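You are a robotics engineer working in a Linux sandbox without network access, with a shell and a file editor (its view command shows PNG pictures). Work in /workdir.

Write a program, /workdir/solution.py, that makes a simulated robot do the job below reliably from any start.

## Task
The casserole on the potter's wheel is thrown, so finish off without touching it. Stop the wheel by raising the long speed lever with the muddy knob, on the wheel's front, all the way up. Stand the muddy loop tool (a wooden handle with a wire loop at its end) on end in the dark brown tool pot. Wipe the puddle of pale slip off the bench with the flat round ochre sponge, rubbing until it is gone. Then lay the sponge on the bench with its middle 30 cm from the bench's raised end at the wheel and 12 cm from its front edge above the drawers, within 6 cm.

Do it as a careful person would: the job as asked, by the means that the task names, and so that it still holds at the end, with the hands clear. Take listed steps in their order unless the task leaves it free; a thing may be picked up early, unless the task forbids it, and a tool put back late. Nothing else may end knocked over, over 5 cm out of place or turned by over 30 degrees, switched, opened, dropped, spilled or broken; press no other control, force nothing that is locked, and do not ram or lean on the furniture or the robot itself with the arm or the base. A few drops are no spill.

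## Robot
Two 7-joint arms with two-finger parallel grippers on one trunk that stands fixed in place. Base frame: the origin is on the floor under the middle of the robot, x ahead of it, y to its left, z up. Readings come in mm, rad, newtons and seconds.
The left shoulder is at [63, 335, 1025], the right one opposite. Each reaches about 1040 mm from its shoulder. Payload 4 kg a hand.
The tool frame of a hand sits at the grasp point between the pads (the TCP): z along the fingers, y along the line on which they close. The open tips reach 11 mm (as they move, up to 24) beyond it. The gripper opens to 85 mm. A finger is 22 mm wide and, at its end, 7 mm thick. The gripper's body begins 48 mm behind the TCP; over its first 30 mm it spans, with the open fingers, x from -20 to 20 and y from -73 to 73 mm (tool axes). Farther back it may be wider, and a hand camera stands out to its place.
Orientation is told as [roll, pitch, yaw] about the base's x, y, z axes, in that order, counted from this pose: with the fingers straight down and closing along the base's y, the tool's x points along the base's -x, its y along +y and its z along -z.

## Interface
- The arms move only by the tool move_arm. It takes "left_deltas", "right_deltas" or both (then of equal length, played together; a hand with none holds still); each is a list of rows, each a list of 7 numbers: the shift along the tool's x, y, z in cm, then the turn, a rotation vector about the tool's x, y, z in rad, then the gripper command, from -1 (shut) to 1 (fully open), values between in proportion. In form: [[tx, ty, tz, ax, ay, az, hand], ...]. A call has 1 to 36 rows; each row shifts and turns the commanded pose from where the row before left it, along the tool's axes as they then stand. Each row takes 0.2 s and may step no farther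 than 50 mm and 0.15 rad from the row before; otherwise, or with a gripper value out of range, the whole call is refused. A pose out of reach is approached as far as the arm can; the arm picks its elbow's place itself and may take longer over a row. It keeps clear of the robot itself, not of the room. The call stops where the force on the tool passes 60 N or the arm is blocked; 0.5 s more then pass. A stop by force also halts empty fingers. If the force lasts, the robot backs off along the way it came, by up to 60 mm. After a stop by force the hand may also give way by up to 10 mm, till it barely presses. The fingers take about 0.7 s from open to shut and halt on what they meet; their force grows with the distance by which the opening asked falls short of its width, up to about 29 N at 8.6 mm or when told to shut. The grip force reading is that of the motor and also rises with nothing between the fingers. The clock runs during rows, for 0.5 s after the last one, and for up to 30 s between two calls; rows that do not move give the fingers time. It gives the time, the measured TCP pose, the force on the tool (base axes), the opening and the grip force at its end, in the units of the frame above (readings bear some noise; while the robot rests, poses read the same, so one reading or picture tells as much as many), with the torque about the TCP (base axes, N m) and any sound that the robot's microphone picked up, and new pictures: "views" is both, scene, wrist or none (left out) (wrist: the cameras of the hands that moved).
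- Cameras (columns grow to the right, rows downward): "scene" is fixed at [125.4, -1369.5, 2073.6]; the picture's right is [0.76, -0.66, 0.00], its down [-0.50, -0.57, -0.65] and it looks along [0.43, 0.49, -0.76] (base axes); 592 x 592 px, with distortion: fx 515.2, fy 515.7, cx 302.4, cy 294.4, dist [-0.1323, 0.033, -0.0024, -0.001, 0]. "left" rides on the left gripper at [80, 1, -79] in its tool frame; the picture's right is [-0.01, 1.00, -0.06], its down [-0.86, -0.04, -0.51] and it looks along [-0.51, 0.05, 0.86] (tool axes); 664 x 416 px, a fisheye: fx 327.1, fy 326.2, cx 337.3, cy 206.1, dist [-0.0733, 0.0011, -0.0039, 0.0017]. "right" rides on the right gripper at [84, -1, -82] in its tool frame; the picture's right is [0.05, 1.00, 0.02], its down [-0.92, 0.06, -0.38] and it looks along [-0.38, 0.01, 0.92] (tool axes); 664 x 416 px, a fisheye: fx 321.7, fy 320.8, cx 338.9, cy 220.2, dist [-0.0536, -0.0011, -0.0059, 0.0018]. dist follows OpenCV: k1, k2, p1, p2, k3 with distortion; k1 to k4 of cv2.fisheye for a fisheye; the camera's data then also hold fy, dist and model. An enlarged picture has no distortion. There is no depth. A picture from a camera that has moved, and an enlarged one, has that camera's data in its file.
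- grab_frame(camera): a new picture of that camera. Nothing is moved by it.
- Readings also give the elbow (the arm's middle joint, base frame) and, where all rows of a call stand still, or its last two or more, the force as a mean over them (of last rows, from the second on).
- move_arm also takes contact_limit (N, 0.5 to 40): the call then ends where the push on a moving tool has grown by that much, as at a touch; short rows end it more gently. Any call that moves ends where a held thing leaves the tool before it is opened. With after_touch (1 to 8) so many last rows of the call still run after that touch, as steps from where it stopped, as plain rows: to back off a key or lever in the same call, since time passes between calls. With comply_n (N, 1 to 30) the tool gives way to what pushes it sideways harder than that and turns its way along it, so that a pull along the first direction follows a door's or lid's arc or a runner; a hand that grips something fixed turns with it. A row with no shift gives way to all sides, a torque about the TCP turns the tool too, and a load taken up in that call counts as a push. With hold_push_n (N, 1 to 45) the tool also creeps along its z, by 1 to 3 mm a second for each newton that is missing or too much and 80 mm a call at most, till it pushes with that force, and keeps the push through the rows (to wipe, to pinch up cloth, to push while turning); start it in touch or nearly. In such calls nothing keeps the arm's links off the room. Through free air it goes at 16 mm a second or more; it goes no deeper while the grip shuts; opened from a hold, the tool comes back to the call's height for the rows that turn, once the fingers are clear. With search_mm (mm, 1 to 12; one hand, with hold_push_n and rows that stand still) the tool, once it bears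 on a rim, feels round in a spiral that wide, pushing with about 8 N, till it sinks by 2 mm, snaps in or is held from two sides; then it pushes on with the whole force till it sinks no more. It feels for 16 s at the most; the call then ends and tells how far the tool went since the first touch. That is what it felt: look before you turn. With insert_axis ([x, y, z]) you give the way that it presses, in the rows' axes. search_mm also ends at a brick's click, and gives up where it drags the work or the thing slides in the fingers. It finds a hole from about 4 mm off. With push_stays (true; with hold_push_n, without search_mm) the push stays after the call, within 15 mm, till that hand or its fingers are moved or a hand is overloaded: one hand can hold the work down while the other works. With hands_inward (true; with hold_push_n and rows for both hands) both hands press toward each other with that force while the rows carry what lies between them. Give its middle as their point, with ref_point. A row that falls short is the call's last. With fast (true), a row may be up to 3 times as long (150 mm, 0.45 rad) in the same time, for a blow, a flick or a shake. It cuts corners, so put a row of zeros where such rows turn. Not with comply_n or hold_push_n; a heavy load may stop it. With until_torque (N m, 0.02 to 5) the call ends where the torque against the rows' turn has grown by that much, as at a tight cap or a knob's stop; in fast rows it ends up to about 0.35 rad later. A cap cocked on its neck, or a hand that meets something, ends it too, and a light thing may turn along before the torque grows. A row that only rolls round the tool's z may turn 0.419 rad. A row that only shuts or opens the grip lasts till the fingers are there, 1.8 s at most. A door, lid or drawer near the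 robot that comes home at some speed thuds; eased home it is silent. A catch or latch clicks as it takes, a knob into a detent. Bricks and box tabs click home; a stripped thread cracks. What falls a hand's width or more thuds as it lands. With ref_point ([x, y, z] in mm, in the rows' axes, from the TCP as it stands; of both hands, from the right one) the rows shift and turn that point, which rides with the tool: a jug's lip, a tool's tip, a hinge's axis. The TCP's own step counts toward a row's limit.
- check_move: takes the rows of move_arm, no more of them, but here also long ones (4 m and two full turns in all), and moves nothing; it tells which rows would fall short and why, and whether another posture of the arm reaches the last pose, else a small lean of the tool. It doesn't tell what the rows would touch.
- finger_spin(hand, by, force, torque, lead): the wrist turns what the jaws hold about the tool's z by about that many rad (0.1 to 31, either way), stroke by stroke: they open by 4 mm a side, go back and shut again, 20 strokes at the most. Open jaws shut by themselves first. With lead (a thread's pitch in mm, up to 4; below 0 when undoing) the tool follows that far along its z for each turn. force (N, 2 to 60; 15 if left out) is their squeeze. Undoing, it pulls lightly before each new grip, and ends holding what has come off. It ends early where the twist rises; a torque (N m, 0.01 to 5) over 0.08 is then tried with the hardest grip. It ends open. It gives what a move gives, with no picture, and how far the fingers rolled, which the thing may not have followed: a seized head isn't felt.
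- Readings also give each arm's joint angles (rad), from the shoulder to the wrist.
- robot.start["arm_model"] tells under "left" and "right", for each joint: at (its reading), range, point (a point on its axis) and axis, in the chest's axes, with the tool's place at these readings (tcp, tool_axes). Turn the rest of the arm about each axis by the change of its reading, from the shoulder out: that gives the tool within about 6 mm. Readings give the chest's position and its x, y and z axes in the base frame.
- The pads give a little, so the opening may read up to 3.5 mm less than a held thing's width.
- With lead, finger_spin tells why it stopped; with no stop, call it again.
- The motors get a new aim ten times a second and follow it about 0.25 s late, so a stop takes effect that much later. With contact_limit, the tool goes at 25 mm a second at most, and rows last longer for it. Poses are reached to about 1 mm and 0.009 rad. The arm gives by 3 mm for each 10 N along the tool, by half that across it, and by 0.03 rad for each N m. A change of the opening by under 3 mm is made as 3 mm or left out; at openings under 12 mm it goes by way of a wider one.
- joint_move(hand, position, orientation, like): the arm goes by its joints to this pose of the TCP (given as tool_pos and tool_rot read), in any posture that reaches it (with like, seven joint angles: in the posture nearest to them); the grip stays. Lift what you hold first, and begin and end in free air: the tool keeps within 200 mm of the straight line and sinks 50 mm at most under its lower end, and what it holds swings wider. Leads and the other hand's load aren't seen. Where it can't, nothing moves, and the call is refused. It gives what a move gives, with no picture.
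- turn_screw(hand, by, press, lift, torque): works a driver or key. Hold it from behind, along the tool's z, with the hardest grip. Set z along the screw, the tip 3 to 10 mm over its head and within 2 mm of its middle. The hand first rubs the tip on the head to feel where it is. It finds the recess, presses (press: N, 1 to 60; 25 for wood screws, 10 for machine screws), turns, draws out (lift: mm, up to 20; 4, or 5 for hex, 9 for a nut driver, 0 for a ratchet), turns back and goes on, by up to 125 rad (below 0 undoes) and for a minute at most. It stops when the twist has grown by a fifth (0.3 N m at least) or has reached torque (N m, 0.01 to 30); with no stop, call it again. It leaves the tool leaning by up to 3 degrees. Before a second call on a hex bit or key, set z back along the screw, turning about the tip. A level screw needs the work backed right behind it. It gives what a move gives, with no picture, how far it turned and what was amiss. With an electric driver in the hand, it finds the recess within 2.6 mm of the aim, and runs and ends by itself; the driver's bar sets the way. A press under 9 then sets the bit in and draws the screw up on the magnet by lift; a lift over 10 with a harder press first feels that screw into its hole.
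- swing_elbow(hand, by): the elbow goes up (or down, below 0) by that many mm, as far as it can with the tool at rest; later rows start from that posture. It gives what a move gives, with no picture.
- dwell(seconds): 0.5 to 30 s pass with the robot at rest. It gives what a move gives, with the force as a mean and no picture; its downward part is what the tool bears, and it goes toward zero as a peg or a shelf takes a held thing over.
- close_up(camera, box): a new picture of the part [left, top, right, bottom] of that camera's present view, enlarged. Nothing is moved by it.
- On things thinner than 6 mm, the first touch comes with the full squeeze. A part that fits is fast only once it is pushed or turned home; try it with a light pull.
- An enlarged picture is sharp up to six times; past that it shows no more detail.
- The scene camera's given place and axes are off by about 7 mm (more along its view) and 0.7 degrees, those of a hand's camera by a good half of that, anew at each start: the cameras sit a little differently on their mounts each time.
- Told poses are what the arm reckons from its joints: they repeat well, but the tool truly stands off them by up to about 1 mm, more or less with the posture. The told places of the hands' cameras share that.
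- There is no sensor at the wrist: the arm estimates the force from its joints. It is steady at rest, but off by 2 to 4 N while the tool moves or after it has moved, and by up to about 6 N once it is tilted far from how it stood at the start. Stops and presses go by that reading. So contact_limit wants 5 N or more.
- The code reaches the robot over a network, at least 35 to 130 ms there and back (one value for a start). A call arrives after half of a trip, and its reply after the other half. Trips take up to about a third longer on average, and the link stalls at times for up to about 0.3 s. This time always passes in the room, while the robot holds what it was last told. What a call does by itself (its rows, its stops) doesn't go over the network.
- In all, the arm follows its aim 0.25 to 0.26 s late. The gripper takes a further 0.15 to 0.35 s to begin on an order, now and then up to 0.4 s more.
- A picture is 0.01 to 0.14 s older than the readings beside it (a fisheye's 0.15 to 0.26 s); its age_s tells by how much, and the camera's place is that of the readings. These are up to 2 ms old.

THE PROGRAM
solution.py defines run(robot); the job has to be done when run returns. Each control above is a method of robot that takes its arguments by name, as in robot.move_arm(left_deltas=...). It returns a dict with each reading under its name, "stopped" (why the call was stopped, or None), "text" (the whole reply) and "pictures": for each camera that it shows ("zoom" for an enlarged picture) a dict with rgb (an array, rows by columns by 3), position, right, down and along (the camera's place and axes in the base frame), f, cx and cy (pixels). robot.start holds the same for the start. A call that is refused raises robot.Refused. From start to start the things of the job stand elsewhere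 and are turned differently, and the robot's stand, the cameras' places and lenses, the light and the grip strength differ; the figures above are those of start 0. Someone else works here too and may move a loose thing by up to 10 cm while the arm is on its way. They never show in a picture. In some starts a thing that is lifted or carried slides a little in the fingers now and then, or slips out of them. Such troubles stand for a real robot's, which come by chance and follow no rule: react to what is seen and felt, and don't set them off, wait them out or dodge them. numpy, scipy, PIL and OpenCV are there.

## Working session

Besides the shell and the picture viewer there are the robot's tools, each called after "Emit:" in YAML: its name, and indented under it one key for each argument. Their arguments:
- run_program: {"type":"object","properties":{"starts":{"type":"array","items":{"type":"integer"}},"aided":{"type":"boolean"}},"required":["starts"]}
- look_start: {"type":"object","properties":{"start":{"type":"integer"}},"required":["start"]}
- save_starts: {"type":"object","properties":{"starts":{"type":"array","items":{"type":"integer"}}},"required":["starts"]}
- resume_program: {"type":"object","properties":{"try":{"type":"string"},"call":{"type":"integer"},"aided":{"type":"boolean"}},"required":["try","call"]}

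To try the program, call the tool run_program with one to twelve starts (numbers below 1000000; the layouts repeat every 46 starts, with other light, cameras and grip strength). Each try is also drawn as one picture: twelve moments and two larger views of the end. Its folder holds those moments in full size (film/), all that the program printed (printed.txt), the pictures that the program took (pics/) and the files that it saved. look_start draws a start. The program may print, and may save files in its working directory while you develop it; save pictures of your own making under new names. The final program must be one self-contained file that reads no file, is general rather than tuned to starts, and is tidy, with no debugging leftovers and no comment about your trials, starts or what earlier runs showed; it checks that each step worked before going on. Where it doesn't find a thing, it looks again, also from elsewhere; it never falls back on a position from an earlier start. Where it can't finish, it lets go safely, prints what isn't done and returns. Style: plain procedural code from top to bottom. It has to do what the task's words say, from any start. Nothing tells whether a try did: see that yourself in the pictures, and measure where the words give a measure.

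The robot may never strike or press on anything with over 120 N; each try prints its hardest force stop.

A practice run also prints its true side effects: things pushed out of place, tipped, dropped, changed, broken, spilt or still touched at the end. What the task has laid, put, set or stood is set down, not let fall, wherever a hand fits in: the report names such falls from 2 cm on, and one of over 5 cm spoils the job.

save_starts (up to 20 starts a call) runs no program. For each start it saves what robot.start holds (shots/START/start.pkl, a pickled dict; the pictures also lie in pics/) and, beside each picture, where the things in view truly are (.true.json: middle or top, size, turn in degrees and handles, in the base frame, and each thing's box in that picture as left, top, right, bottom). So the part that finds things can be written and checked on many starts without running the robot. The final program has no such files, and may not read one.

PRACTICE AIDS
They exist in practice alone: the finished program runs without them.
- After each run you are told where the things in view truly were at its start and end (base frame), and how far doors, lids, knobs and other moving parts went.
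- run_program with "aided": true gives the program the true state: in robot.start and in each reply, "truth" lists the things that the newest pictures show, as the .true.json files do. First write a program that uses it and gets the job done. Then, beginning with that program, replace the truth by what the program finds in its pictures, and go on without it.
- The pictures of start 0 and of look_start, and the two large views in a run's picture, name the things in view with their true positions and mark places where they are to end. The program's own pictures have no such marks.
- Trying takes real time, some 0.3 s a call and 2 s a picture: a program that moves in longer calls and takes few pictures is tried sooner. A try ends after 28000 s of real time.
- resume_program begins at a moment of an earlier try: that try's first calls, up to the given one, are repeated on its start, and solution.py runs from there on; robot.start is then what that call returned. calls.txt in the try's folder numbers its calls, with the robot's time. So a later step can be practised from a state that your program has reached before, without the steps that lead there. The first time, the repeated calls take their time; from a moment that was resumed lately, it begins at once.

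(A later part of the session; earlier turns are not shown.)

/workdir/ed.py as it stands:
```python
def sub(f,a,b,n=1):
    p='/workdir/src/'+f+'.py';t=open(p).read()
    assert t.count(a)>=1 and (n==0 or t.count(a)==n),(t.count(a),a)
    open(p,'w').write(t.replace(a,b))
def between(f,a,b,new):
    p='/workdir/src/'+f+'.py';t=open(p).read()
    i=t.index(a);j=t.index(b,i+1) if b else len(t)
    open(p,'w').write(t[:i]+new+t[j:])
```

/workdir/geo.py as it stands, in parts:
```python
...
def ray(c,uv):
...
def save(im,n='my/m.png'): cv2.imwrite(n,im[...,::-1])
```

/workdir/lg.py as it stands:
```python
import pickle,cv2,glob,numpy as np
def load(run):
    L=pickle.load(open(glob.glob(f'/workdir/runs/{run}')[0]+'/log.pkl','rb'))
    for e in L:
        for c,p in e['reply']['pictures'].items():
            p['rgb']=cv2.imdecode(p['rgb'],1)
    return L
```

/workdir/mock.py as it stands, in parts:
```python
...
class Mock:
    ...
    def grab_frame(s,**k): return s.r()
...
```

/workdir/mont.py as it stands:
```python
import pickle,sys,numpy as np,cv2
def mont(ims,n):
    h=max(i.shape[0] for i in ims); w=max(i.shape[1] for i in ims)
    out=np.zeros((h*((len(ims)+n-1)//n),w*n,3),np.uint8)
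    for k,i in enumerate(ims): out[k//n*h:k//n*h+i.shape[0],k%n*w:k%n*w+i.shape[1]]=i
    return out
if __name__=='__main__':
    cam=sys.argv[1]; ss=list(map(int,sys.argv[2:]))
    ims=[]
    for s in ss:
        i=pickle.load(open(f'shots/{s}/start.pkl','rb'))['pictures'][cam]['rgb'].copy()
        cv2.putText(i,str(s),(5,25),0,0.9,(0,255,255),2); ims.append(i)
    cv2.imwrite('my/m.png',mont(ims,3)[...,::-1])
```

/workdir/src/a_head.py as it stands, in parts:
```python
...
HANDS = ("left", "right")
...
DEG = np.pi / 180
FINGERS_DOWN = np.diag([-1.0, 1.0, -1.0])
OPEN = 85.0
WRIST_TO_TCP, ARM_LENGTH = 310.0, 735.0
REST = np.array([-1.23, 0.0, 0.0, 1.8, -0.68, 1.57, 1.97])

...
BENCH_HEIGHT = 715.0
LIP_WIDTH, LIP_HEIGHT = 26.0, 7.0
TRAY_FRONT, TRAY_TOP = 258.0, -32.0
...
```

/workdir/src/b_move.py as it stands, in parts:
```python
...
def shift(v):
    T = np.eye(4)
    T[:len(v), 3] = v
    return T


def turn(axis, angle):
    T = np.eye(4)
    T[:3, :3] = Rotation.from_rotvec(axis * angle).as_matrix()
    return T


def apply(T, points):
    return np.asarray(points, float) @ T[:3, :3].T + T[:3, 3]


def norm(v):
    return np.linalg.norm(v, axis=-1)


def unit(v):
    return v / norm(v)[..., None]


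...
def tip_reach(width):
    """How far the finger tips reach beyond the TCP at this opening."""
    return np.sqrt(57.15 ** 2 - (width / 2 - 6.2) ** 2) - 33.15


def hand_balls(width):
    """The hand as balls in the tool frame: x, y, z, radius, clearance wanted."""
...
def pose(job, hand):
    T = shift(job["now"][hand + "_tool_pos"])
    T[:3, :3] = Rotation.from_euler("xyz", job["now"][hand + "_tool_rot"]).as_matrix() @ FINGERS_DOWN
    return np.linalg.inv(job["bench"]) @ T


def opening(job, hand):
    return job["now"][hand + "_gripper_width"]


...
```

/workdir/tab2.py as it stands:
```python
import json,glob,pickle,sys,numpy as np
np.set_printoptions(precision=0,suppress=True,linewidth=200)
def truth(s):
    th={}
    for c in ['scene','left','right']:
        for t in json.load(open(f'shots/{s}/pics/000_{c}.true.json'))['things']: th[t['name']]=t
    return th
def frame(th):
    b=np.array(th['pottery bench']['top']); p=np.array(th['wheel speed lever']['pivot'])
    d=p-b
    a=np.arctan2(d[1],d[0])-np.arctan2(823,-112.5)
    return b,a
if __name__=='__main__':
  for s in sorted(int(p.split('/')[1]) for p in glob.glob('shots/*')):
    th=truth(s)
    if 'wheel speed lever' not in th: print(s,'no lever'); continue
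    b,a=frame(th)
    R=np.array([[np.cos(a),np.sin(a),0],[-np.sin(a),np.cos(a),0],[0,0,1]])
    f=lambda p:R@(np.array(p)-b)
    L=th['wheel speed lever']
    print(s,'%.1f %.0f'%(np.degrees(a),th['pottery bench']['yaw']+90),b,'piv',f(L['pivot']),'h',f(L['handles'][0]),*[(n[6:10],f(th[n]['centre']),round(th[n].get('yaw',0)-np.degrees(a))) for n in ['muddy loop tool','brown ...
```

View /workdir/my/m.png

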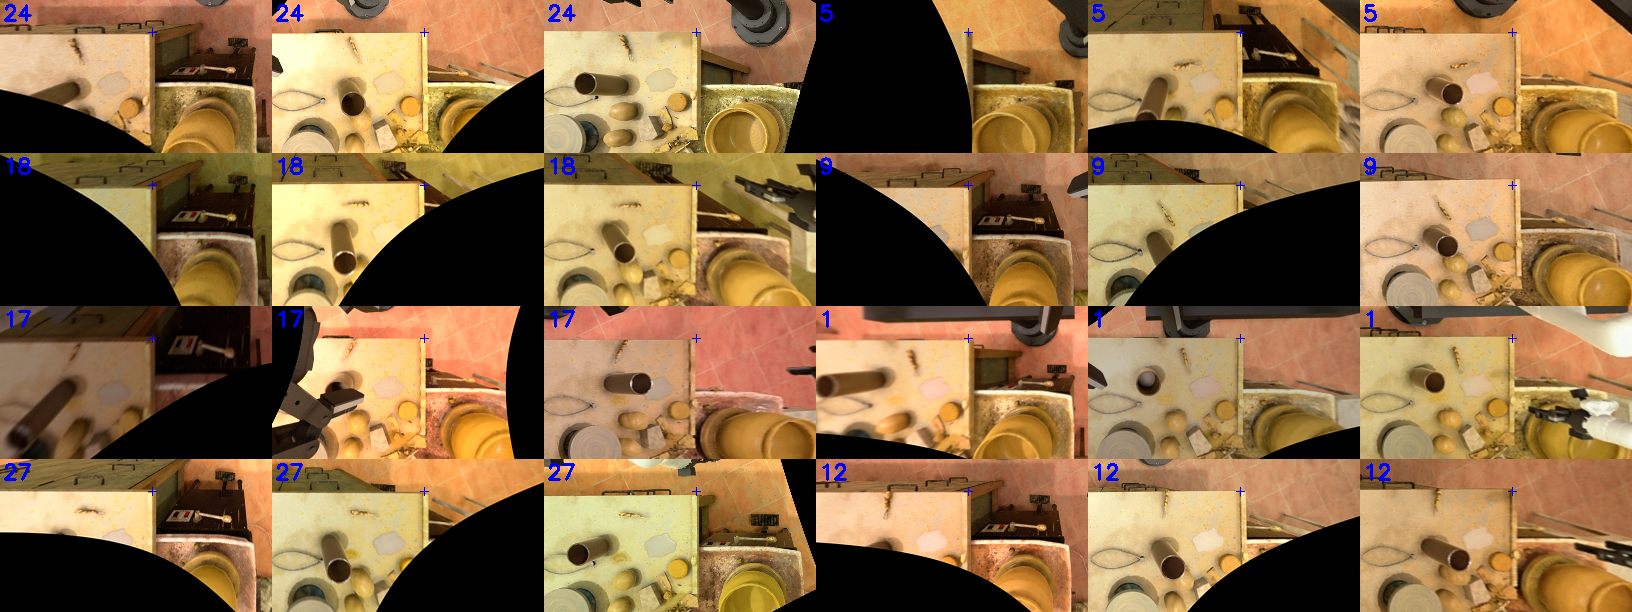

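```bash
cd /workdir && cp src/c_see.py src/c_stub.py && cat > src/c_see.py <<'P'
# ---------------------------------------------------------------- pictures

def to_pixels(view, points):
    """Column and row at which a camera sees points of the base frame."""
    q = (points - view["position"]) @ np.transpose([view["right"], view["down"], view["along"]])
    off = norm(q[..., :2]) + 1e-9
    angle = np.arctan2(off, q[..., 2])
    out = angle if view.get("model") == "fisheye" else np.tan(np.minimum(angle, 1.2))
    k1, k2 = view.get("dist", (0, 0))[:2]
    out = out * (1 + k1 * out ** 2 + k2 * out ** 4)
    scale = np.where(angle < FIELD, out / off, np.nan)[..., None]
    return q[..., :2] * scale * [view["f"], view.get("fy", view["f"])] + [view["cx"], view["cy"]]
P
python - <<'P'
from lg import *
from geo import *
import pickle
np.set_printoptions(precision=4)
for s in range(0,34,2):
    S=pickle.load(open(f'shots/{s}/start.pkl','rb'))
    out=[]
    for h in ('left','right'):
        c=S['pictures'][h]; H,W=c['rgb'].shape[:2]
        uv=np.stack(np.meshgrid(np.arange(W),np.arange(H)),-1); a=np.degrees(np.arccos(ray(c,uv)@np.array(c['along'])/np.linalg.norm(c['along'])))
        g=c['rgb'].max(2)
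        prof=[np.percentile(g[(a>=k)&(a<k+1)],90) if ((a>=k)&(a<k+1)).any() else 0 for k in range(50,80)]
        k=c['dist']; t=np.radians(58)
        out.append((W,H,round(c['f']),50+int(np.argmax(np.array(prof)<.6*prof[0])),round(c['f']*(k[2]*t**7+k[3]*t**9),1)))
    c=S['pictures']['scene']
    print(s,out,c['rgb'].shape,c.get('model'),c.get('dist'),round(c['f']))
L=load('008_start30'); z=[e for e in L if e['call']=='close_up'][0]['reply']['pictures']['zoom']; print({k:v for k,v in z.items() if k!='rgb'},z['rgb'].shape)
print({k:v for k,v in L[0]['reply']['pictures']['left'].items() if k!='rgb'})
P
```

```text
0 [(664, 416, 327, 65, np.float64(-0.8)), (664, 416, 322, 65, np.float64(-1.4))] (592, 592, 3) radial [-0.1323  0.033  -0.0024 -0.001   0.    ] 515
2 [(664, 416, 325, 65, np.float64(0.1)), (664, 416, 318, 65, np.float64(-0.0))] (592, 592, 3) radial [-0.1156  0.0184 -0.0004 -0.0003  0.    ] 580
4 [(664, 416, 327, 65, np.float64(-0.6)), (664, 416, 328, 65, np.float64(-0.1))] (592, 592, 3) radial [-0.1093  0.0357  0.0021  0.0007  0.    ] 700
6 [(664, 416, 350, 65, np.float64(-0.1)), (664, 416, 320, 65, np.float64(-1.8))] (592, 592, 3) radial [-0.1084  0.0251 -0.0002  0.0003  0.    ] 428
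8 [(664, 416, 331, 65, np.float64(-1.5)), (664, 416, 342, 65, np.float64(-0.5))] (592, 592, 3) radial [-0.1227  0.0417  0.0005 -0.0012  0.    ] 512
10 [(664, 416, 327, 65, np.float64(-0.3)), (664, 416, 326, 65, np.float64(-1.7))] (592, 592, 3) radial [-0.1221  0.0317  0.0002 -0.0003  0.    ] 375
12 [(664, 416, 318, 65, np.float64(-1.7)), (664, 416, 337, 65, np.float64(-0.0))] (592, 592, 3) radial [-0.1425  0.0455  0.0005 -0.0006  0.    ] 401
14 [(664, 416, 321, 65, np.float64(-0.9)), (664, 416, 321, 64, np.float64(-0.1))] (592, 592, 3) radial [-0.1295  0.0138 -0.0009 -0.0017  0.    ] 632
16 [(664, 416, 331, 65, np.float64(-1.3)), (664, 416, 304, 65, np.float64(-0.9))] (592, 592, 3) radial [-0.127   0.0288  0.0008  0.0003  0.    ] 536
18 [(664, 416, 312, 65, np.float64(-0.7)), (664, 416, 321, 65, np.float64(-0.7))] (592, 592, 3) radial [-0.1216  0.0098  0.0008  0.0003  0.    ] 443
20 [(664, 416, 331, 65, np.float64(-0.0)), (664, 416, 310, 65, np.float64(-0.2))] (592, 592, 3) radial [-0.1285  0.023   0.0005 -0.0007  0.    ] 418
22 [(664, 416, 337, 65, np.float64(-1.0)), (664, 416, 358, 65, np.float64(-0.7))] (592, 592, 3) radial [-0.0824 -0.0015  0.0004  0.0001  0.    ] 598
24 [(664, 416, 325, 65, np.float64(-1.0)), (664, 416, 319, 65, np.float64(-1.6))] (592, 592, 3) radial [-0.1116  0.0175  0.0008  0.0022  0.    ] 578
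26 [(664, 416, 330, 64, np.float64(-0.8)), (664, 416, 305, 64, np.float64(-1.3))] (592, 592, 3) radial [-0.0996  0.0305  0.0011  0.0015  0.    ] 520
28 [(664, 416, 317, 65, np.float64(-0.7)), (664, 416, 320, 65, np.float64(-0.7))] (592, 592, 3) radial [-0.1012  0.0384  0.0014 -0.0001  0.    ] 716
30 [(664, 416, 329, 65, np.float64(-1.2)), (664, 416, 324, 65, np.float64(-1.5))] (592, 592, 3) radial [-0.1032  0.0113  0.0003 -0.0003  0.    ] 524
32 [(664, 416, 306, 65, np.float64(0.0)), (664, 416, 317, 65, np.float64(-0.4))] (592, 592, 3) radial [-0.1374  0.0263  0.0009  0.0007  0.    ] 553
{'position': array([ 599.3, -302.5, 1043.1]), 'right': array([ 0.4746, -0.8801,  0.0059]), 'down': array([-0.8785, -0.4733,  0.066 ]), 'along': array([-0.0552, -0.0365, -0.9978]), 'f': 886.2, 'cx': 177.8, 'cy': 298.4, 'age_s': 0.249} (664, 664, 3)
{'position': array([ 293.1,   74.3, 1221. ]), 'right': array([ 0.0757,  0.9971, -0.0064]), 'down': array([ 0.9002, -0.0656,  0.4305]), 'along': array([ 0.4289, -0.0384, -0.9025]), 'f': 329.2, 'cx': 351.9, 'cy': 211.3, 'fy': 328.3, 'dist': array([-0.0491,  0.0015, -0.0046,  0.0013]), 'model': 'fisheye', 'age_s': 0.234}<stdin>:10: RuntimeWarning: invalid value encountered in arccos
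```

```bash
cd /workdir && cat > src/c_see.py <<'P'
# ---------------------------------------------------------------- pictures

def to_pixels(view, points):
    """Column and row at which a camera sees points of the base frame."""
    q = (points - view["position"]) @ np.transpose([view["right"], view["down"], view["along"]])
    off = norm(q[..., :2]) + 1e-9
    angle = np.arctan2(off, q[..., 2])
    out, terms = angle, list(view.get("dist", []))
    if view.get("model") != "fisheye":
        out, terms = np.tan(np.minimum(angle, FIELD)), terms[:2]
    out = out * np.polyval(terms[::-1] + [1], out ** 2)
    focal = np.array([view["f"], view.get("fy", view["f"])])
    pixels = q[..., :2] * (out / off)[..., None] * focal + [view["cx"], view["cy"]]
    return np.where(angle[..., None] < FIELD, pixels, -1000.0)


def make_view(job, shot, camera):
    """A picture that is blank (NaN) where the camera's own hand or its load hide the room."""
    view = dict(shot, camera=camera, colours=shot["rgb"].astype(np.float32))
    if camera in HANDS:
        T = job["bench"] @ pose(job, camera)
        view["position"] = shot["position"] + T[:3, :3] @ job["camera_error"][camera]
        balls = np.vstack([hand_balls(opening(job, camera)), job["load"]])
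        for ball in balls[balls[:, 2] > -80]:
            centre = apply(T, ball[:3])
            outline = to_pixels(view, centre + (ball[3] + 4) * unit(grid(*[[-3, -1, 1, 3]] * 3)))
            outline = outline[outline[..., 0] > -1000].astype(np.int32)
            if len(outline):
                cv2.fillConvexPoly(view["colours"], cv2.convexHull(outline), (np.nan,) * 3)
    return view


def picture(job, camera):
    return make_view(job, job["robot"].grab_frame(camera=camera)["pictures"][camera], camera)


def close_up(job, view, place, radius):
    """An enlarged picture of a place in the camera's present view."""
    rim = to_pixels(view, apply(job["bench"], place + radius * circle(16)))
    rim = np.clip(rim[rim[:, 0] > -1000], 0, np.array(view["rgb"].shape[1::-1]) - 1)
    if len(rim) == 0 or np.ptp(rim, axis=0).min() < 20:
        return view
    box = [int(side) for side in (*rim.min(0), *rim.max(0))]
    shot = job["robot"].close_up(camera=view["camera"], box=box)["pictures"]["zoom"]
    return make_view(job, shot, view["camera"])


def grid(*axes):
    return np.stack(np.meshgrid(*axes, indexing="ij"), -1).astype(float)


def circle(count):
    angles = np.arange(count) * 2 * np.pi / count
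    return np.stack([np.cos(angles), np.sin(angles), 0 * angles], -1)


def sample(job, view, points):
    """The colours that a view shows at points."""
    pixels = to_pixels(view, apply(job["bench"], points)).astype(np.float32)
    colours = cv2.remap(view["colours"], pixels.reshape(len(points), -1, 2), None,
                        cv2.INTER_LINEAR, borderValue=(np.nan,) * 3)
    return colours.reshape(points.shape)


def light(colours):
    return np.log(colours.mean(-1) + 15)


def warmth(colours):
    """High for ochre, low for the pale slip."""
    return np.log((colours[..., :2].mean(-1) + 15) / (colours[..., 2] + 15))


def capped(step, typical):
    """Contrasts squeezed into -1 to 1, so that no single edge prevails; 0 where unseen."""
    return np.nan_to_num(step / (np.abs(step) + typical))


def climb(score, start, spans, count=7, rounds=4):
    """Search ever finer grids of parameters for the best score: (parameters, score)."""
    best, spans = np.array(start, float), np.array(spans, float)
    for _ in range(rounds):
        steps = [np.linspace(-span, span, count if span else 1) for span in spans]
        rows = best + grid(*steps).reshape(-1, len(best))
        scores = score(rows)
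        best, spans, count = rows[np.argmax(scores)], spans * 2 / (count - 1), 7
    return best, scores.max()


def placed(points, places, yaws):
    """The points turned about z and shifted, once for each place and yaw."""
    turns = Rotation.from_rotvec(np.outer(yaws, Z)).as_matrix()
    return points @ np.swapaxes(turns, 1, 2) + places[:, None]


# ---------------------------------------------------------------- finding the bench

def bench_outline():
    """Points on the bench's front edge and raised end, and the ways inward from them."""
    front = [[0, y, 0] for y in np.arange(-700, -39, 20)]
    end = [[x, 0, LIP_HEIGHT] for x in np.arange(10, 231, 10)]
    return np.array(front + end, float), np.array([X] * len(front) + [-Y] * len(end))


def search_bench(job, views):
    """Where the pale top and the wheel's tray stand out from the floor: x, y, z, yaw."""
    cell, reach = 6.0, 130
    corners = [np.arange(120, 800, cell), np.arange(-700, 450, cell)]
    floor = grid(*[np.arange(-reach, len(c) + reach) * cell + c[0] for c in corners], [BENCH_HEIGHT])
    slopes = 0
    for view in views:
        colours = sample(dict(job, bench=np.eye(4)), view, floor[:, :, 0])
        slope = np.stack(np.gradient(light(colours[..., 1:])), -1)
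        slope = np.nan_to_num(slope / (norm(slope)[..., None] + 0.1))
        blur = 1.5 if view["camera"] in HANDS else 3.0
        slopes = slopes + blur * cv2.GaussianBlur(slope, (0, 0), blur)
    points, inward = bench_outline()
    others = [([TRAY_FRONT - 15, y, 0], 0.5 * X) for y in range(60, 420, 20)]
    others += [([0, y, 0], -X) for y in range(30, 170, 20)] + [([x, 0, 0], Y) for x in range(-170, -29, 20)]
    points, inward = np.vstack([points, [p for p, _ in others]]), np.vstack([inward, [n for _, n in others]])
    found = []
    for yaw in np.arange(-70, 71) * DEG:
        cells = reach + np.round(apply(turn(Z, yaw), points) / cell).astype(int)
        votes = sum(slopes[i:i + len(corners[0]), j:j + len(corners[1])] @ way[:2].astype(np.float32)
                    for (i, j, _), way in zip(cells, apply(turn(Z, yaw), inward)))
        i, j = np.unravel_index(np.argmax(votes), votes.shape)
        found.append((votes[i, j], corners[0][i], corners[1][j], BENCH_HEIGHT, yaw))
    return np.array(max(found)[1:])


def fit_bench(job, views, start, spans):
    """Fit the top's edges to the hand cameras' views: (frame, share of the edges that was seen)."""
    points, inward = bench_outline()
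    base = dict(job, bench=np.eye(4))

    def steps(rows, depth):
        inner, outer = (placed(points + side * inward, rows[:, :3], rows[:, 3]) for side in (depth, -depth))
        return np.array([capped(1 - np.exp(light(sample(base, view, outer)[..., 1:])
                                           - light(sample(base, view, inner)[..., 1:])), 0.5) for view in views])

    best, _ = climb(lambda rows: (steps(rows, 5.0) + steps(rows, 2.0)).sum((0, 2)), start, spans, 9)
    return shift(best[:3]) @ turn(Z, best[3]), (steps(best[None], 6.0).max(0) > 0.15).mean()
P
python - <<'P'
from ed import *
sub('a_head','OPEN = 85.0\n','OPEN = 85.0\nFIELD = 61 * DEG\n')
P
cat > pt.py <<'P'
import pickle,time,glob
from lg import load
import geo
from geo import save,mont
for _p in ('a_head','b_move','c_see'): exec(compile(open(f'/workdir/src/{_p}.py').read(),_p,'exec'))
np.set_printoptions(precision=1,suppress=True,linewidth=200)
def true_bench(T):
    T={t['name']:t for t in T} if isinstance(T,list) else T
    b=np.array(T['pottery bench']['top']); d=np.array(T['wheel speed lever']['pivot'])-b
    return shift(b)@turn(Z,np.arctan2(d[1],d[0])-np.arctan2(823,-112.5))@shift([-350,680,0])
def fake(now,bench,**k):
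    return {'now':now,'bench':bench,'load':np.zeros((0,5)),'camera_error':dict.fromkeys(HANDS,np.zeros(3)),'pot':None,**k}
_c={}
def shots(run,*need,call=None):
    """yield (job, view, truth, entry)"""
    if run not in _c: _c.clear(); _c[run]=load(run)
    L=_c[run]; B=true_bench(L[0]['reply']['truth']) if 'truth' in L[0]['reply'] else None; truth={}
    for n,e in enumerate(L):
        r=e['reply']; e['n']=n
        if 'left_tool_pos' in r: now=r
        truth={**truth,**{t['name']:t for t in r.get('truth',[])}}
        if all((w[1:] not in e['stack']) if w[0]=='!' else (w in e['stack']) for w in need) and (call is None or e['call']==call):
            for c,p in r['pictures'].items():
                job=fake(now,B if B is not None else e['bench'],**e.get('job',{}))
                yield job,make_view(job,p,e['kw'].get('camera',c)),truth,e
def local(job,p): return apply(np.linalg.inv(job['bench']),p)
def err(B,T):
    D=np.linalg.inv(T)@B; return np.array([*D[:3,3],np.arctan2(D[1,0],D[0,0])/DEG])
def u8(c): return np.nan_to_num(c).clip(0,255).astype(np.uint8).copy()
R8=[f'008_start{s}' for s in (1,3,5,9,17,18,24,30)]
R10=[f'010_start{s}' for s in (1,3,5,9,12,17,18,24,27,30)]
P
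python - <<'P'
from pt import *
from tab2 import truth
for r in R10:
    S=list(shots(r,call='start'))+list(shots(r,'locate_bench'))
    job=S[0][0]; V=[s[1] for s in S]; t=time.time()
    c=search_bench(job,V); t1=time.time()
    B,q=fit_bench(job,[v for v in V if v['camera'] in HANDS],c,[16,16,16,1.5*DEG])
    print(r,err(shift(c[:3])@turn(Z,c[3]),job['bench']),err(B,job['bench']),'%.2f %.1f %.1f'%(q,t1-t,time.time()-t1))
for s in range(34):
    S=pickle.load(open(f'shots/{s}/start.pkl','rb')); job=fake(S,true_bench(truth(s)))
    V=[make_view(job,p,c) for c,p in S['pictures'].items()]
    c=search_bench(job,V)
    print(s,err(shift(c[:3])@turn(Z,c[3]),job['bench']),end='; ')
P
```

```text
010_start1 [-6.7  1.   9.   1.1] [ 2.2  1.5 -9.1 -0.2] 1.00 0.3 1.3
010_start3 [-10.8  -0.3   5.    1.1] [-1.6  3.4  2.9 -0.1] 1.00 0.2 1.2
010_start5 [-6.8  0.5  0.   0.8] [ 0.3  1.9 -0.3  0.5] 1.00 0.2 1.2
010_start9 [-5.6  4.8 -1.   0.2] [-2.9  0.5 -1.7  0.3] 1.00 0.2 1.2
010_start12 [-19.1   9.5   8.    2.4] [-4.9 15.1  2.1  0.3] 1.00 0.2 1.2
010_start17 [-4.9 -2.7  9.   0.7] [ 1.7 -0.6  2.  -0.3] 1.00 0.2 1.1
010_start18 [-20.4  -0.9   2.    1.6] [-5.6 -3.2 -2.9  0.1] 1.00 0.2 1.1
010_start24 [-11.7   4.9   6.    1.4] [-5.1 -0.6  4.8  0.5] 1.00 0.2 1.1
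010_start27 [-3.5  7.5  1.   0.1] [-0.2  5.9  2.2 -0.4] 1.00 0.2 1.1
010_start30 [-20.2  -1.5   8.    2. ] [-2.   4.6  4.6  0.3] 1.00 0.2 1.1
0 [-5.4 -3.2  2.   1.2]; 1 [ 109.1 -386.8    9.   -68.9]; 2 [-13.8  -0.7  -4.    1.5]; 3 [-4.8  0.3  5.   0.1]; 4 [-12.1  -7.5  -3.    1.5]; 5 [-2.2 -3.3  0.   0.8]; 6 [-10.   -0.3  -7.    0.9]; 7 [-10.1  -5.7   7.    1.2]; 8 [-17.   -1.2   4.    1.4]; 9 [-6.3 -1.1 -1.   0.2]; 10 [-16.3  -4.3  -4.    1.4]; 11 [-10.9   7.2 -10.    1.1]; 12 [-21.2 -56.7   8.    2.4]; 13 [ 2.6 -7.2 -8.   0. ]; 14 [-10.3   5.9  -6.    1.1]; 15 [-9.1  4.9  7.   1.2]; 16 [-6.6 -3.4 -5.   1.9]; 17 [-9.3 -6.8  9.   1.7]; 18 [-8.4 -2.   2.   0.6]; 19 [-3.4  3.3  8.   0.3]; 20 [-5.6  4.6  8.   0.4]; 21 [-7.2 -7.7 -3.   1.5]; 22 [-3.3  2.6 -5.   0.4]; 23 [-13.9  -5.5  -5.    0.9]; 24 [-17.6   4.3   6.    1.4]; 25 [-5.5  1.8  4.   1.8]; 26 [-5.6 -5.5 -7.   2.2]; 27 [-2.9  1.6  1.   0.1]; 28 [-4.   2.7 -6.   0.7]; 29 [-5.6  0.4 -6.   0.3]; 30 [-13.9  -7.2   8.    2. ]; 31 [ -7.7  -4.  -10.    0.9]; 32 [-11.3  -2.4   5.    1.6]; 33 [-15.   -7.    3.    1.9]; 
```

```bash
cd /workdir && python - <<'P'
from pt import *
ims=[]
for r in R10[::1]:
    S=list(shots(r,call='start'))+list(shots(r,'locate_bench'))
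    for job,v,_,_ in S:
        if v['camera']=='scene': continue
        i=u8(sample(job,v,grid(np.arange(-70,130,1.),np.arange(-110,90,1.),[0])[:,:,0]))
        cv2.drawMarker(i,(110,70),(0,0,255),0,9); cv2.putText(i,r[9:]+str(local(job,v['position']).astype(int)),(1,12),0,.42,(0,255,255),1); ims.append(i)
save(mont(ims,8))
P
```

```text
(no output)
```

View /workdir/my/m.png

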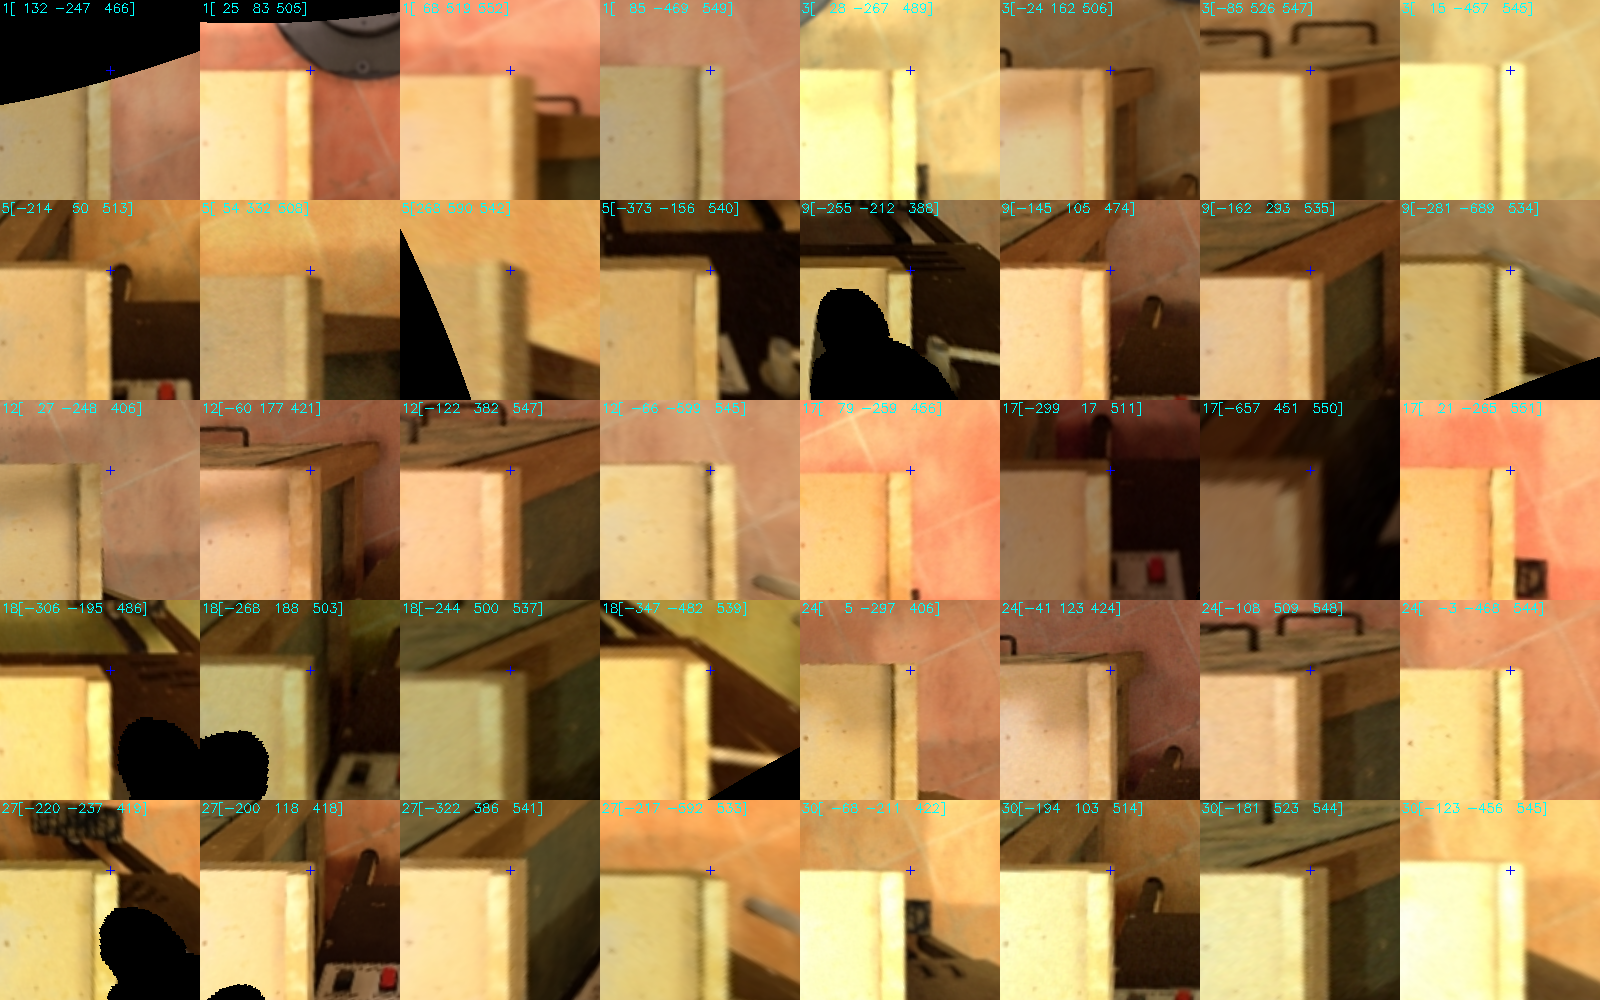

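```bash
cd /workdir && python - <<'P'
from pt import *
ims=[]
for r in R10[:9:2]:
    S=list(shots(r,call='start'))+list(shots(r,'locate_bench'))
    for job,v,_,_ in S:
        if v['camera']!='right': continue
        T=job['bench']@pose(job,v['camera']); w=opening(job,v['camera'])/2; t=tip_reach(2*w)
        for sg in (-1,1):
            P=np.array([[-11,w,t-37],[-11,w,t],[11,w,t],[11,w+7,t],[11,w+7,t-37]])*[1,sg,1]
            px=to_pixels(v,apply(T,P)); c=px[2].astype(int)-[50,25]
            big=cv2.resize(np.pad(v['rgb'],((0,100),(0,0),(0,0)))[c[1]:c[1]+100,c[0]:c[0]+100],None,fx=3.5,fy=3.5,interpolation=cv2.INTER_CUBIC)
            big=(255*(big/255.)**.7).astype(np.uint8)
            cv2.polylines(big,[((px-c+.5)*3.5).astype(np.int32)],False,(0,0,255)); ims.append(big)
save(mont(ims,4))
P
```

```text
(no output)
```

View /workdir/my/m.png

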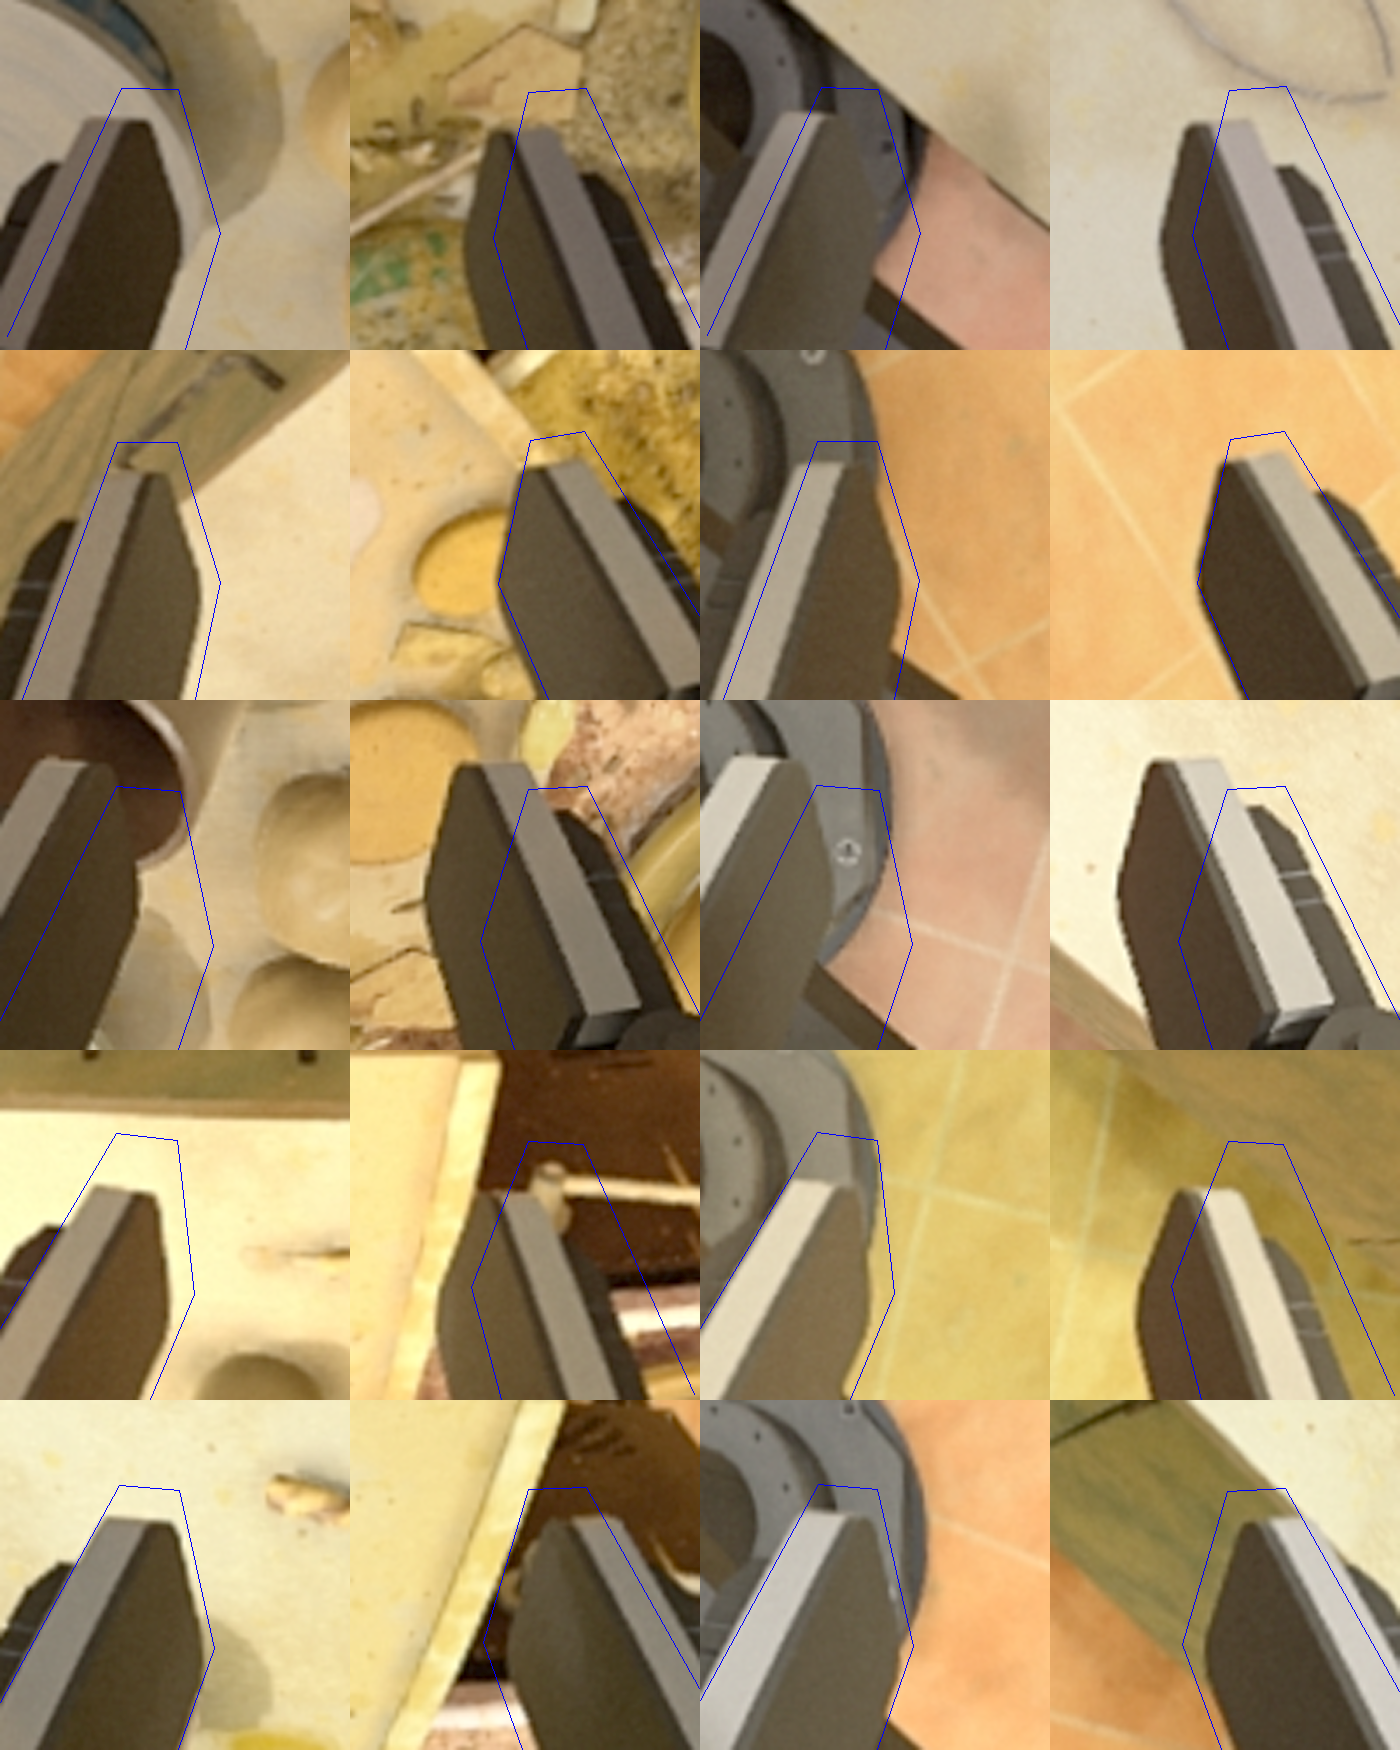

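```bash
cd /workdir && python - <<'P'
from ed import *
sub('c_see','''# ---------------------------------------------------------------- finding the bench
''','''def camera_error(hand, replies):
    """How far a hand's camera sits off its told place, from where it sees the dark, open pads."""
    tip, half = tip_reach(OPEN), OPEN / 2
    edges = [([-10, half, z], -X) for z in tip - np.arange(4, 27, 2)]
    edges += [([10, half + 1.5, z], X) for z in tip - np.arange(4, 27, 2)]
    edges += [([x, half, tip - 1], Z) for x in np.arange(-7, 7.1, 1)]
    points, outward = (np.vstack([part, part * [1, -1, 1]]) for part in np.swapaxes(edges, 0, 1))

    def score(errors):
        total = -0.02 * norm(errors) ** 2
        for reply, depth in product(replies, (0.7, 2.0)):
            shot = reply["pictures"][hand]
            view = dict(shot, colours=shot["rgb"].astype(np.float32))
            frame = {"bench": pose({"now": reply, "bench": np.eye(4)}, hand)}
            outer, inner = (light(sample(frame, view, points + side * outward - errors[:, None]))
                            for side in (depth, -depth))
            total = total + capped(outer - inner, 0.6).sum(1)
        return total

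    return climb(score, [0, 0, 0], [13, 13, 13], 15)[0]


# ---------------------------------------------------------------- finding the bench
''')
P
python - <<'P'
from pt import *
E=[]
for s in range(34):
    S=pickle.load(open(f'shots/{s}/start.pkl','rb'))
    E.append(np.r_[camera_error('left',[S]),camera_error('right',[S])])
E=np.array(E);print(E.reshape(-1,12));E=E.reshape(-1,3);print(E.mean(0),E.std(0))
for r in R10:
    A=list(shots(r,call='start')); B=list(shots(r,'locate_bench'))
    o=[]
    for (job,v,_,e) in B:
        h=v['camera']; r1=A[0][3]['reply']; r2={**job['now'],'pictures':e['reply']['pictures']}
        o+=[camera_error(h,[r1]),camera_error(h,[r2]),camera_error(h,[r1,r2])]
    print(r[9:],*o)
P
```

```text
[[ -1.2   3.8  -0.1  -1.3   1.7  -1.6  -0.9   0.6  -3.7   1.2   4.3   0.1]
 [ -7.6   1.4   1.    2.9   4.1   0.4  -1.5   3.6   2.8  -3.2   3.6   7.7]
 [ -4.1  -0.6   2.5   1.4   8.8  -2.5  -7.7  -3.8   8.7  -0.4   1.4   1. ]
 [  0.1   2.4  -5.4  -1.7   3.2  -2.3   2.    1.9  -4.5  -0.7   7.9  -2.7]
 [ -0.7   2.3   2.9   0.1   3.4   1.9 -10.5  -3.3  11.5  -0.2   3.9  -0.3]
 [ -7.6   1.7  13.3  -0.3   1.8  -8.   -7.1  -0.5   1.3   0.1  -2.   -2.2]
 [  0.4  -1.2  -2.3  -4.1   7.9  -2.9   2.    1.1  -2.7  -3.9   7.5   3.7]
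 [ -1.6   0.1  -1.4  -0.6   0.3   0.8  -1.5   0.3 -10.    0.1   2.8  -2.1]
 [ -1.2   2.5  -5.7  -7.2   5.1   4.2  -2.8  -1.9   3.8  -0.8   1.7  -3.5]
 [ -6.3  -0.6   4.9   5.6   3.6  -1.9  -9.2  -3.7   9.5   8.    3.4  -5.1]
 [ -7.6  -1.8   1.7  -0.7   6.3  11.3  -3.2   2.2   9.9   6.1   3.1  -5. ]
 [ -3.6  -3.   -4.2  -1.3   4.1   2.2  -2.8   4.1   0.6  -3.6   7.4  -0.4]
 [ -2.9   0.3  -3.6  -3.6  -0.2   3.8   3.8  -2.  -13.6   4.7  -3.2  -1.7]
 [ -1.9  -1.5  -1.4   3.2   3.9   0.7  -5.9  -3.4   7.3   0.6   0.8  -0.1]
 [ -1.4   6.9   3.6  -2.7   3.6   8.5  -1.4  -1.4   3.   -3.4   6.7  -1. ]
 [ -7.7  -4.7   5.4  -1.3   5.9  -2.8  -2.   -2.1   2.    0.7  -2.   -6.7]
 [ -3.7   0.6   8.9  -1.2   2.4   4.3   1.    1.9  -3.4   1.7   2.3  -6.7]]
[-1.6  1.7  0.5] [3.6 3.2 5.2]
1 [-0.9  0.6 -3.7] [-1.1  1.2 -3.9] [-1.1  0.9 -3.7] [1.2 4.3 0.1] [0.6 4.8 0.1] [-6.   7.8  8.3]
3 [-1.5  3.6  2.8] [-1.7  3.8  2.5] [-1.6  3.7  2.7] [-3.2  3.6  7.7] [-4.1  4.   9. ] [-3.5  3.6  7.9]
5 [-7.7 -3.8  8.7] [-0.7 -0.9  1.5] [-0.9 -1.   1.5] [-0.4  1.4  1. ] [-1.   1.4  0.7] [-0.6  1.4  1. ]
9 [-10.5  -3.3  11.5] [-3.2  1.4  2.8] [-3.9  1.   2.9] [-0.2  3.9 -0.3] [-0.3  4.2 -0.5] [-0.1  4.1 -0.4]
12 [ 0.4 -1.2 -2.3] [ 0.8 -0.9 -2.4] [ 0.6 -1.1 -2.3] [-4.1  7.9 -2.9] [-5.1  8.7 -3. ] [-4.8  8.5 -2.9]
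17 [-2.8 -1.9  3.8] [-1.5 -1.6  5.6] [-2.5 -1.7  5.8] [-0.8  1.7 -3.5] [-1.   1.6 -2.9] [-0.9  1.6 -3.2]
18 [-6.3 -0.6  4.9] [-0.2  2.4 -3.8] [ 0.   2.7 -3.4] [ 5.6  3.6 -1.9] [ 5.5  3.6 -2.3] [ 5.5  3.6 -2.1]
24 [-2.9  0.3 -3.6] [-2.7  0.3 -3.4] [-2.8  0.3 -3.6] [-3.6 -0.2  3.8] [-3.7  0.3  3.6] [-3.6  0.2  3.6]
27 [-5.9 -3.4  7.3] [ 1.2  1.  -1.3] [-6.1 -3.6  7.9] [ 0.6  0.8 -0.1] [-1.9 -0.4  3.2] [-1.8 -0.6  3.3]
30 [-7.7 -4.7  5.4] [-1.4 -0.9 -3.6] [-1.4 -0.9 -2.7] [-1.3  5.9 -2.8] [-1.3  5.8 -2.1] [-1.3  5.8 -2.3]
```

```bash
cd /workdir && python - <<'P'
from ed import *
between('c_see','def camera_error','# ---------------------------------------------------------------- finding the bench','''def camera_error(hand, replies):
    """How far a hand's camera sits off its told place, from where it sees the open finger tips."""
    tip, half = tip_reach(OPEN) - 1, OPEN / 2
    edges = [([-10, half, z], -X) for z in tip - np.arange(4, 27, 2)]
    edges += [([10, half + 1.5, z], X) for z in tip - np.arange(4, 27, 4)]
    edges += [([10.5, half + 6.5, z], X) for z in tip - np.arange(2, 12, 2)]
    edges += [([x, half, tip], Z) for x in np.arange(-7, 7.1, 1.4)]
    edges += [([10.5, half + y, tip], X) for y in np.arange(1, 5.6, 0.6)]
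    points, outward = (np.vstack([part, part * [1, -1, 1]]) for part in np.swapaxes(edges, 0, 1))

    def score(errors):
        total = -0.02 * norm(errors) ** 2
        for reply, depth in product(replies, (0.7, 1.8)):
            shot = reply["pictures"][hand]
            view = dict(shot, colours=np.log(shot["rgb"] + np.float32(15)))
            frame = {"bench": pose({"now": reply, "bench": np.eye(4)}, hand)}
            outer, inner = (sample(frame, view, points + side * outward - errors[:, None])
                            for side in (depth, -depth))
            total = total + capped(norm(outer - inner), 0.5).sum(1)
        return total

    return climb(score, [0, 0, 0], [13, 13, 13], 19)[0]


''')
P
cat > t_cal.py <<'P'
from pt import *
E=[]
for s in range(34):
    S=pickle.load(open(f'shots/{s}/start.pkl','rb'))
    E.append(np.r_[camera_error('left',[S]),camera_error('right',[S])])
E=np.array(E);print(np.abs(E).max(0),E.mean(0),E.std(0))
ims=[]
for r in R10:
    A=list(shots(r,call='start')); B=list(shots(r,'locate_bench'))
    o=[]
    for (job,v,_,e) in B:
        h=v['camera']; r1=A[0][3]['reply']; r2={**job['now'],'pictures':e['reply']['pictures']}
        t=time.time(); o+=[camera_error(h,[r1]),camera_error(h,[r2]),camera_error(h,[r1,r2])]; t=time.time()-t
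    T=job['bench']@pose(job,v['camera']); w=42.5; t=tip_reach(2*w)-1
    for sg in (1,):
            P=np.array([[-10,w,t-37],[-10,w,t],[10.5,w,t],[10.5,w+6.5,t],[10.5,w+6.5,t-37],[10,w+1.5,t-37],[10,w+1.5,t]])*[1,sg,1]-o[-1]
            px=to_pixels(v,apply(T,P)); c=px[2].astype(int)-[30,15]
            big=cv2.resize(np.pad(v['rgb'],((0,100),(0,0),(0,0)))[c[1]:c[1]+80,c[0]:c[0]+70],None,fx=3.5,fy=3.5,interpolation=cv2.INTER_CUBIC)
            cv2.polylines(big,[((px-c+.5)*3.5).astype(np.int32)],False,(0,0,255)); ims.append(big)
    print(r[9:],*o)
save(mont(ims,5))
P
python t_cal.py
```

```text
[ 6.7  7.  12.9  8.1  8.9  8.6] [-0.8  1.1 -0.2  0.8  3.1 -0.5] [2.4 2.3 4.8 3.  2.9 3.8]
1 [-0.4  0.6 -2.8] [-0.9  1.2 -3.1] [-0.7  0.9 -3. ] [1.7 4.3 0.8] [1.3 4.7 0.7] [1.8 4.4 0.5]
3 [-1.1  3.7  3.2] [-1.1  3.7  3.2] [-1.1  3.7  3.3] [-2.9  3.6  8.1] [-3.3  3.7  8.6] [-3.   3.6  8.2]
5 [-0.4 -1.   2.5] [-0.5 -1.   2.1] [-0.5 -1.   2.3] [-0.2  1.4  0.9] [-0.1  1.4  1.3] [-0.2  1.4  1.3]
9 [-3.   1.2  2.9] [-3.   1.3  2.8] [-3.   1.3  2.9] [ 0.1  4.  -0.1] [ 1.1  4.1 -0.4] [ 1.1  4.1 -0.2]
12 [ 1.6 -1.2 -1.7] [ 1.3 -0.9 -1.7] [ 1.6 -1.2 -1.7] [-3.9  7.8 -3.7] [-3.9  8.8 -2.5] [-3.9  8.2 -2.4]
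17 [-2.6 -1.7  5.5] [-1.7 -1.8  6.6] [-1.9 -1.8  6.3] [-0.5  1.6 -2.9] [ 0.3  1.8 -2.6] [ 0.1  1.7 -2.5]
18 [ 1.   3.2 -3. ] [ 0.1  2.4 -3.3] [ 0.3  2.7 -3.3] [ 6.1  3.5 -1.1] [ 5.8  3.6 -1.6] [ 6.   3.6 -1.4]
24 [-2.6  0.3 -3.2] [-2.3  0.2 -2.7] [-1.9  0.4 -3. ] [-2.7 -0.2  4. ] [-2.5  0.3  3.9] [-2.2  0.1  3.8]
27 [ 2.2  1.1 -0.8] [ 1.4  1.  -0.9] [ 1.6  1.  -1. ] [-0.7 -0.7  4. ] [-0.6 -0.5  3.6] [-0.6 -0.6  3.7]
30 [ 0.  -0.5 -2.7] [-0.3 -0.8 -3.2] [-0.6 -0.6 -3. ] [-0.6  5.9 -1.4] [-0.4  5.8 -1.5] [-0.6  5.8 -1.6]
```

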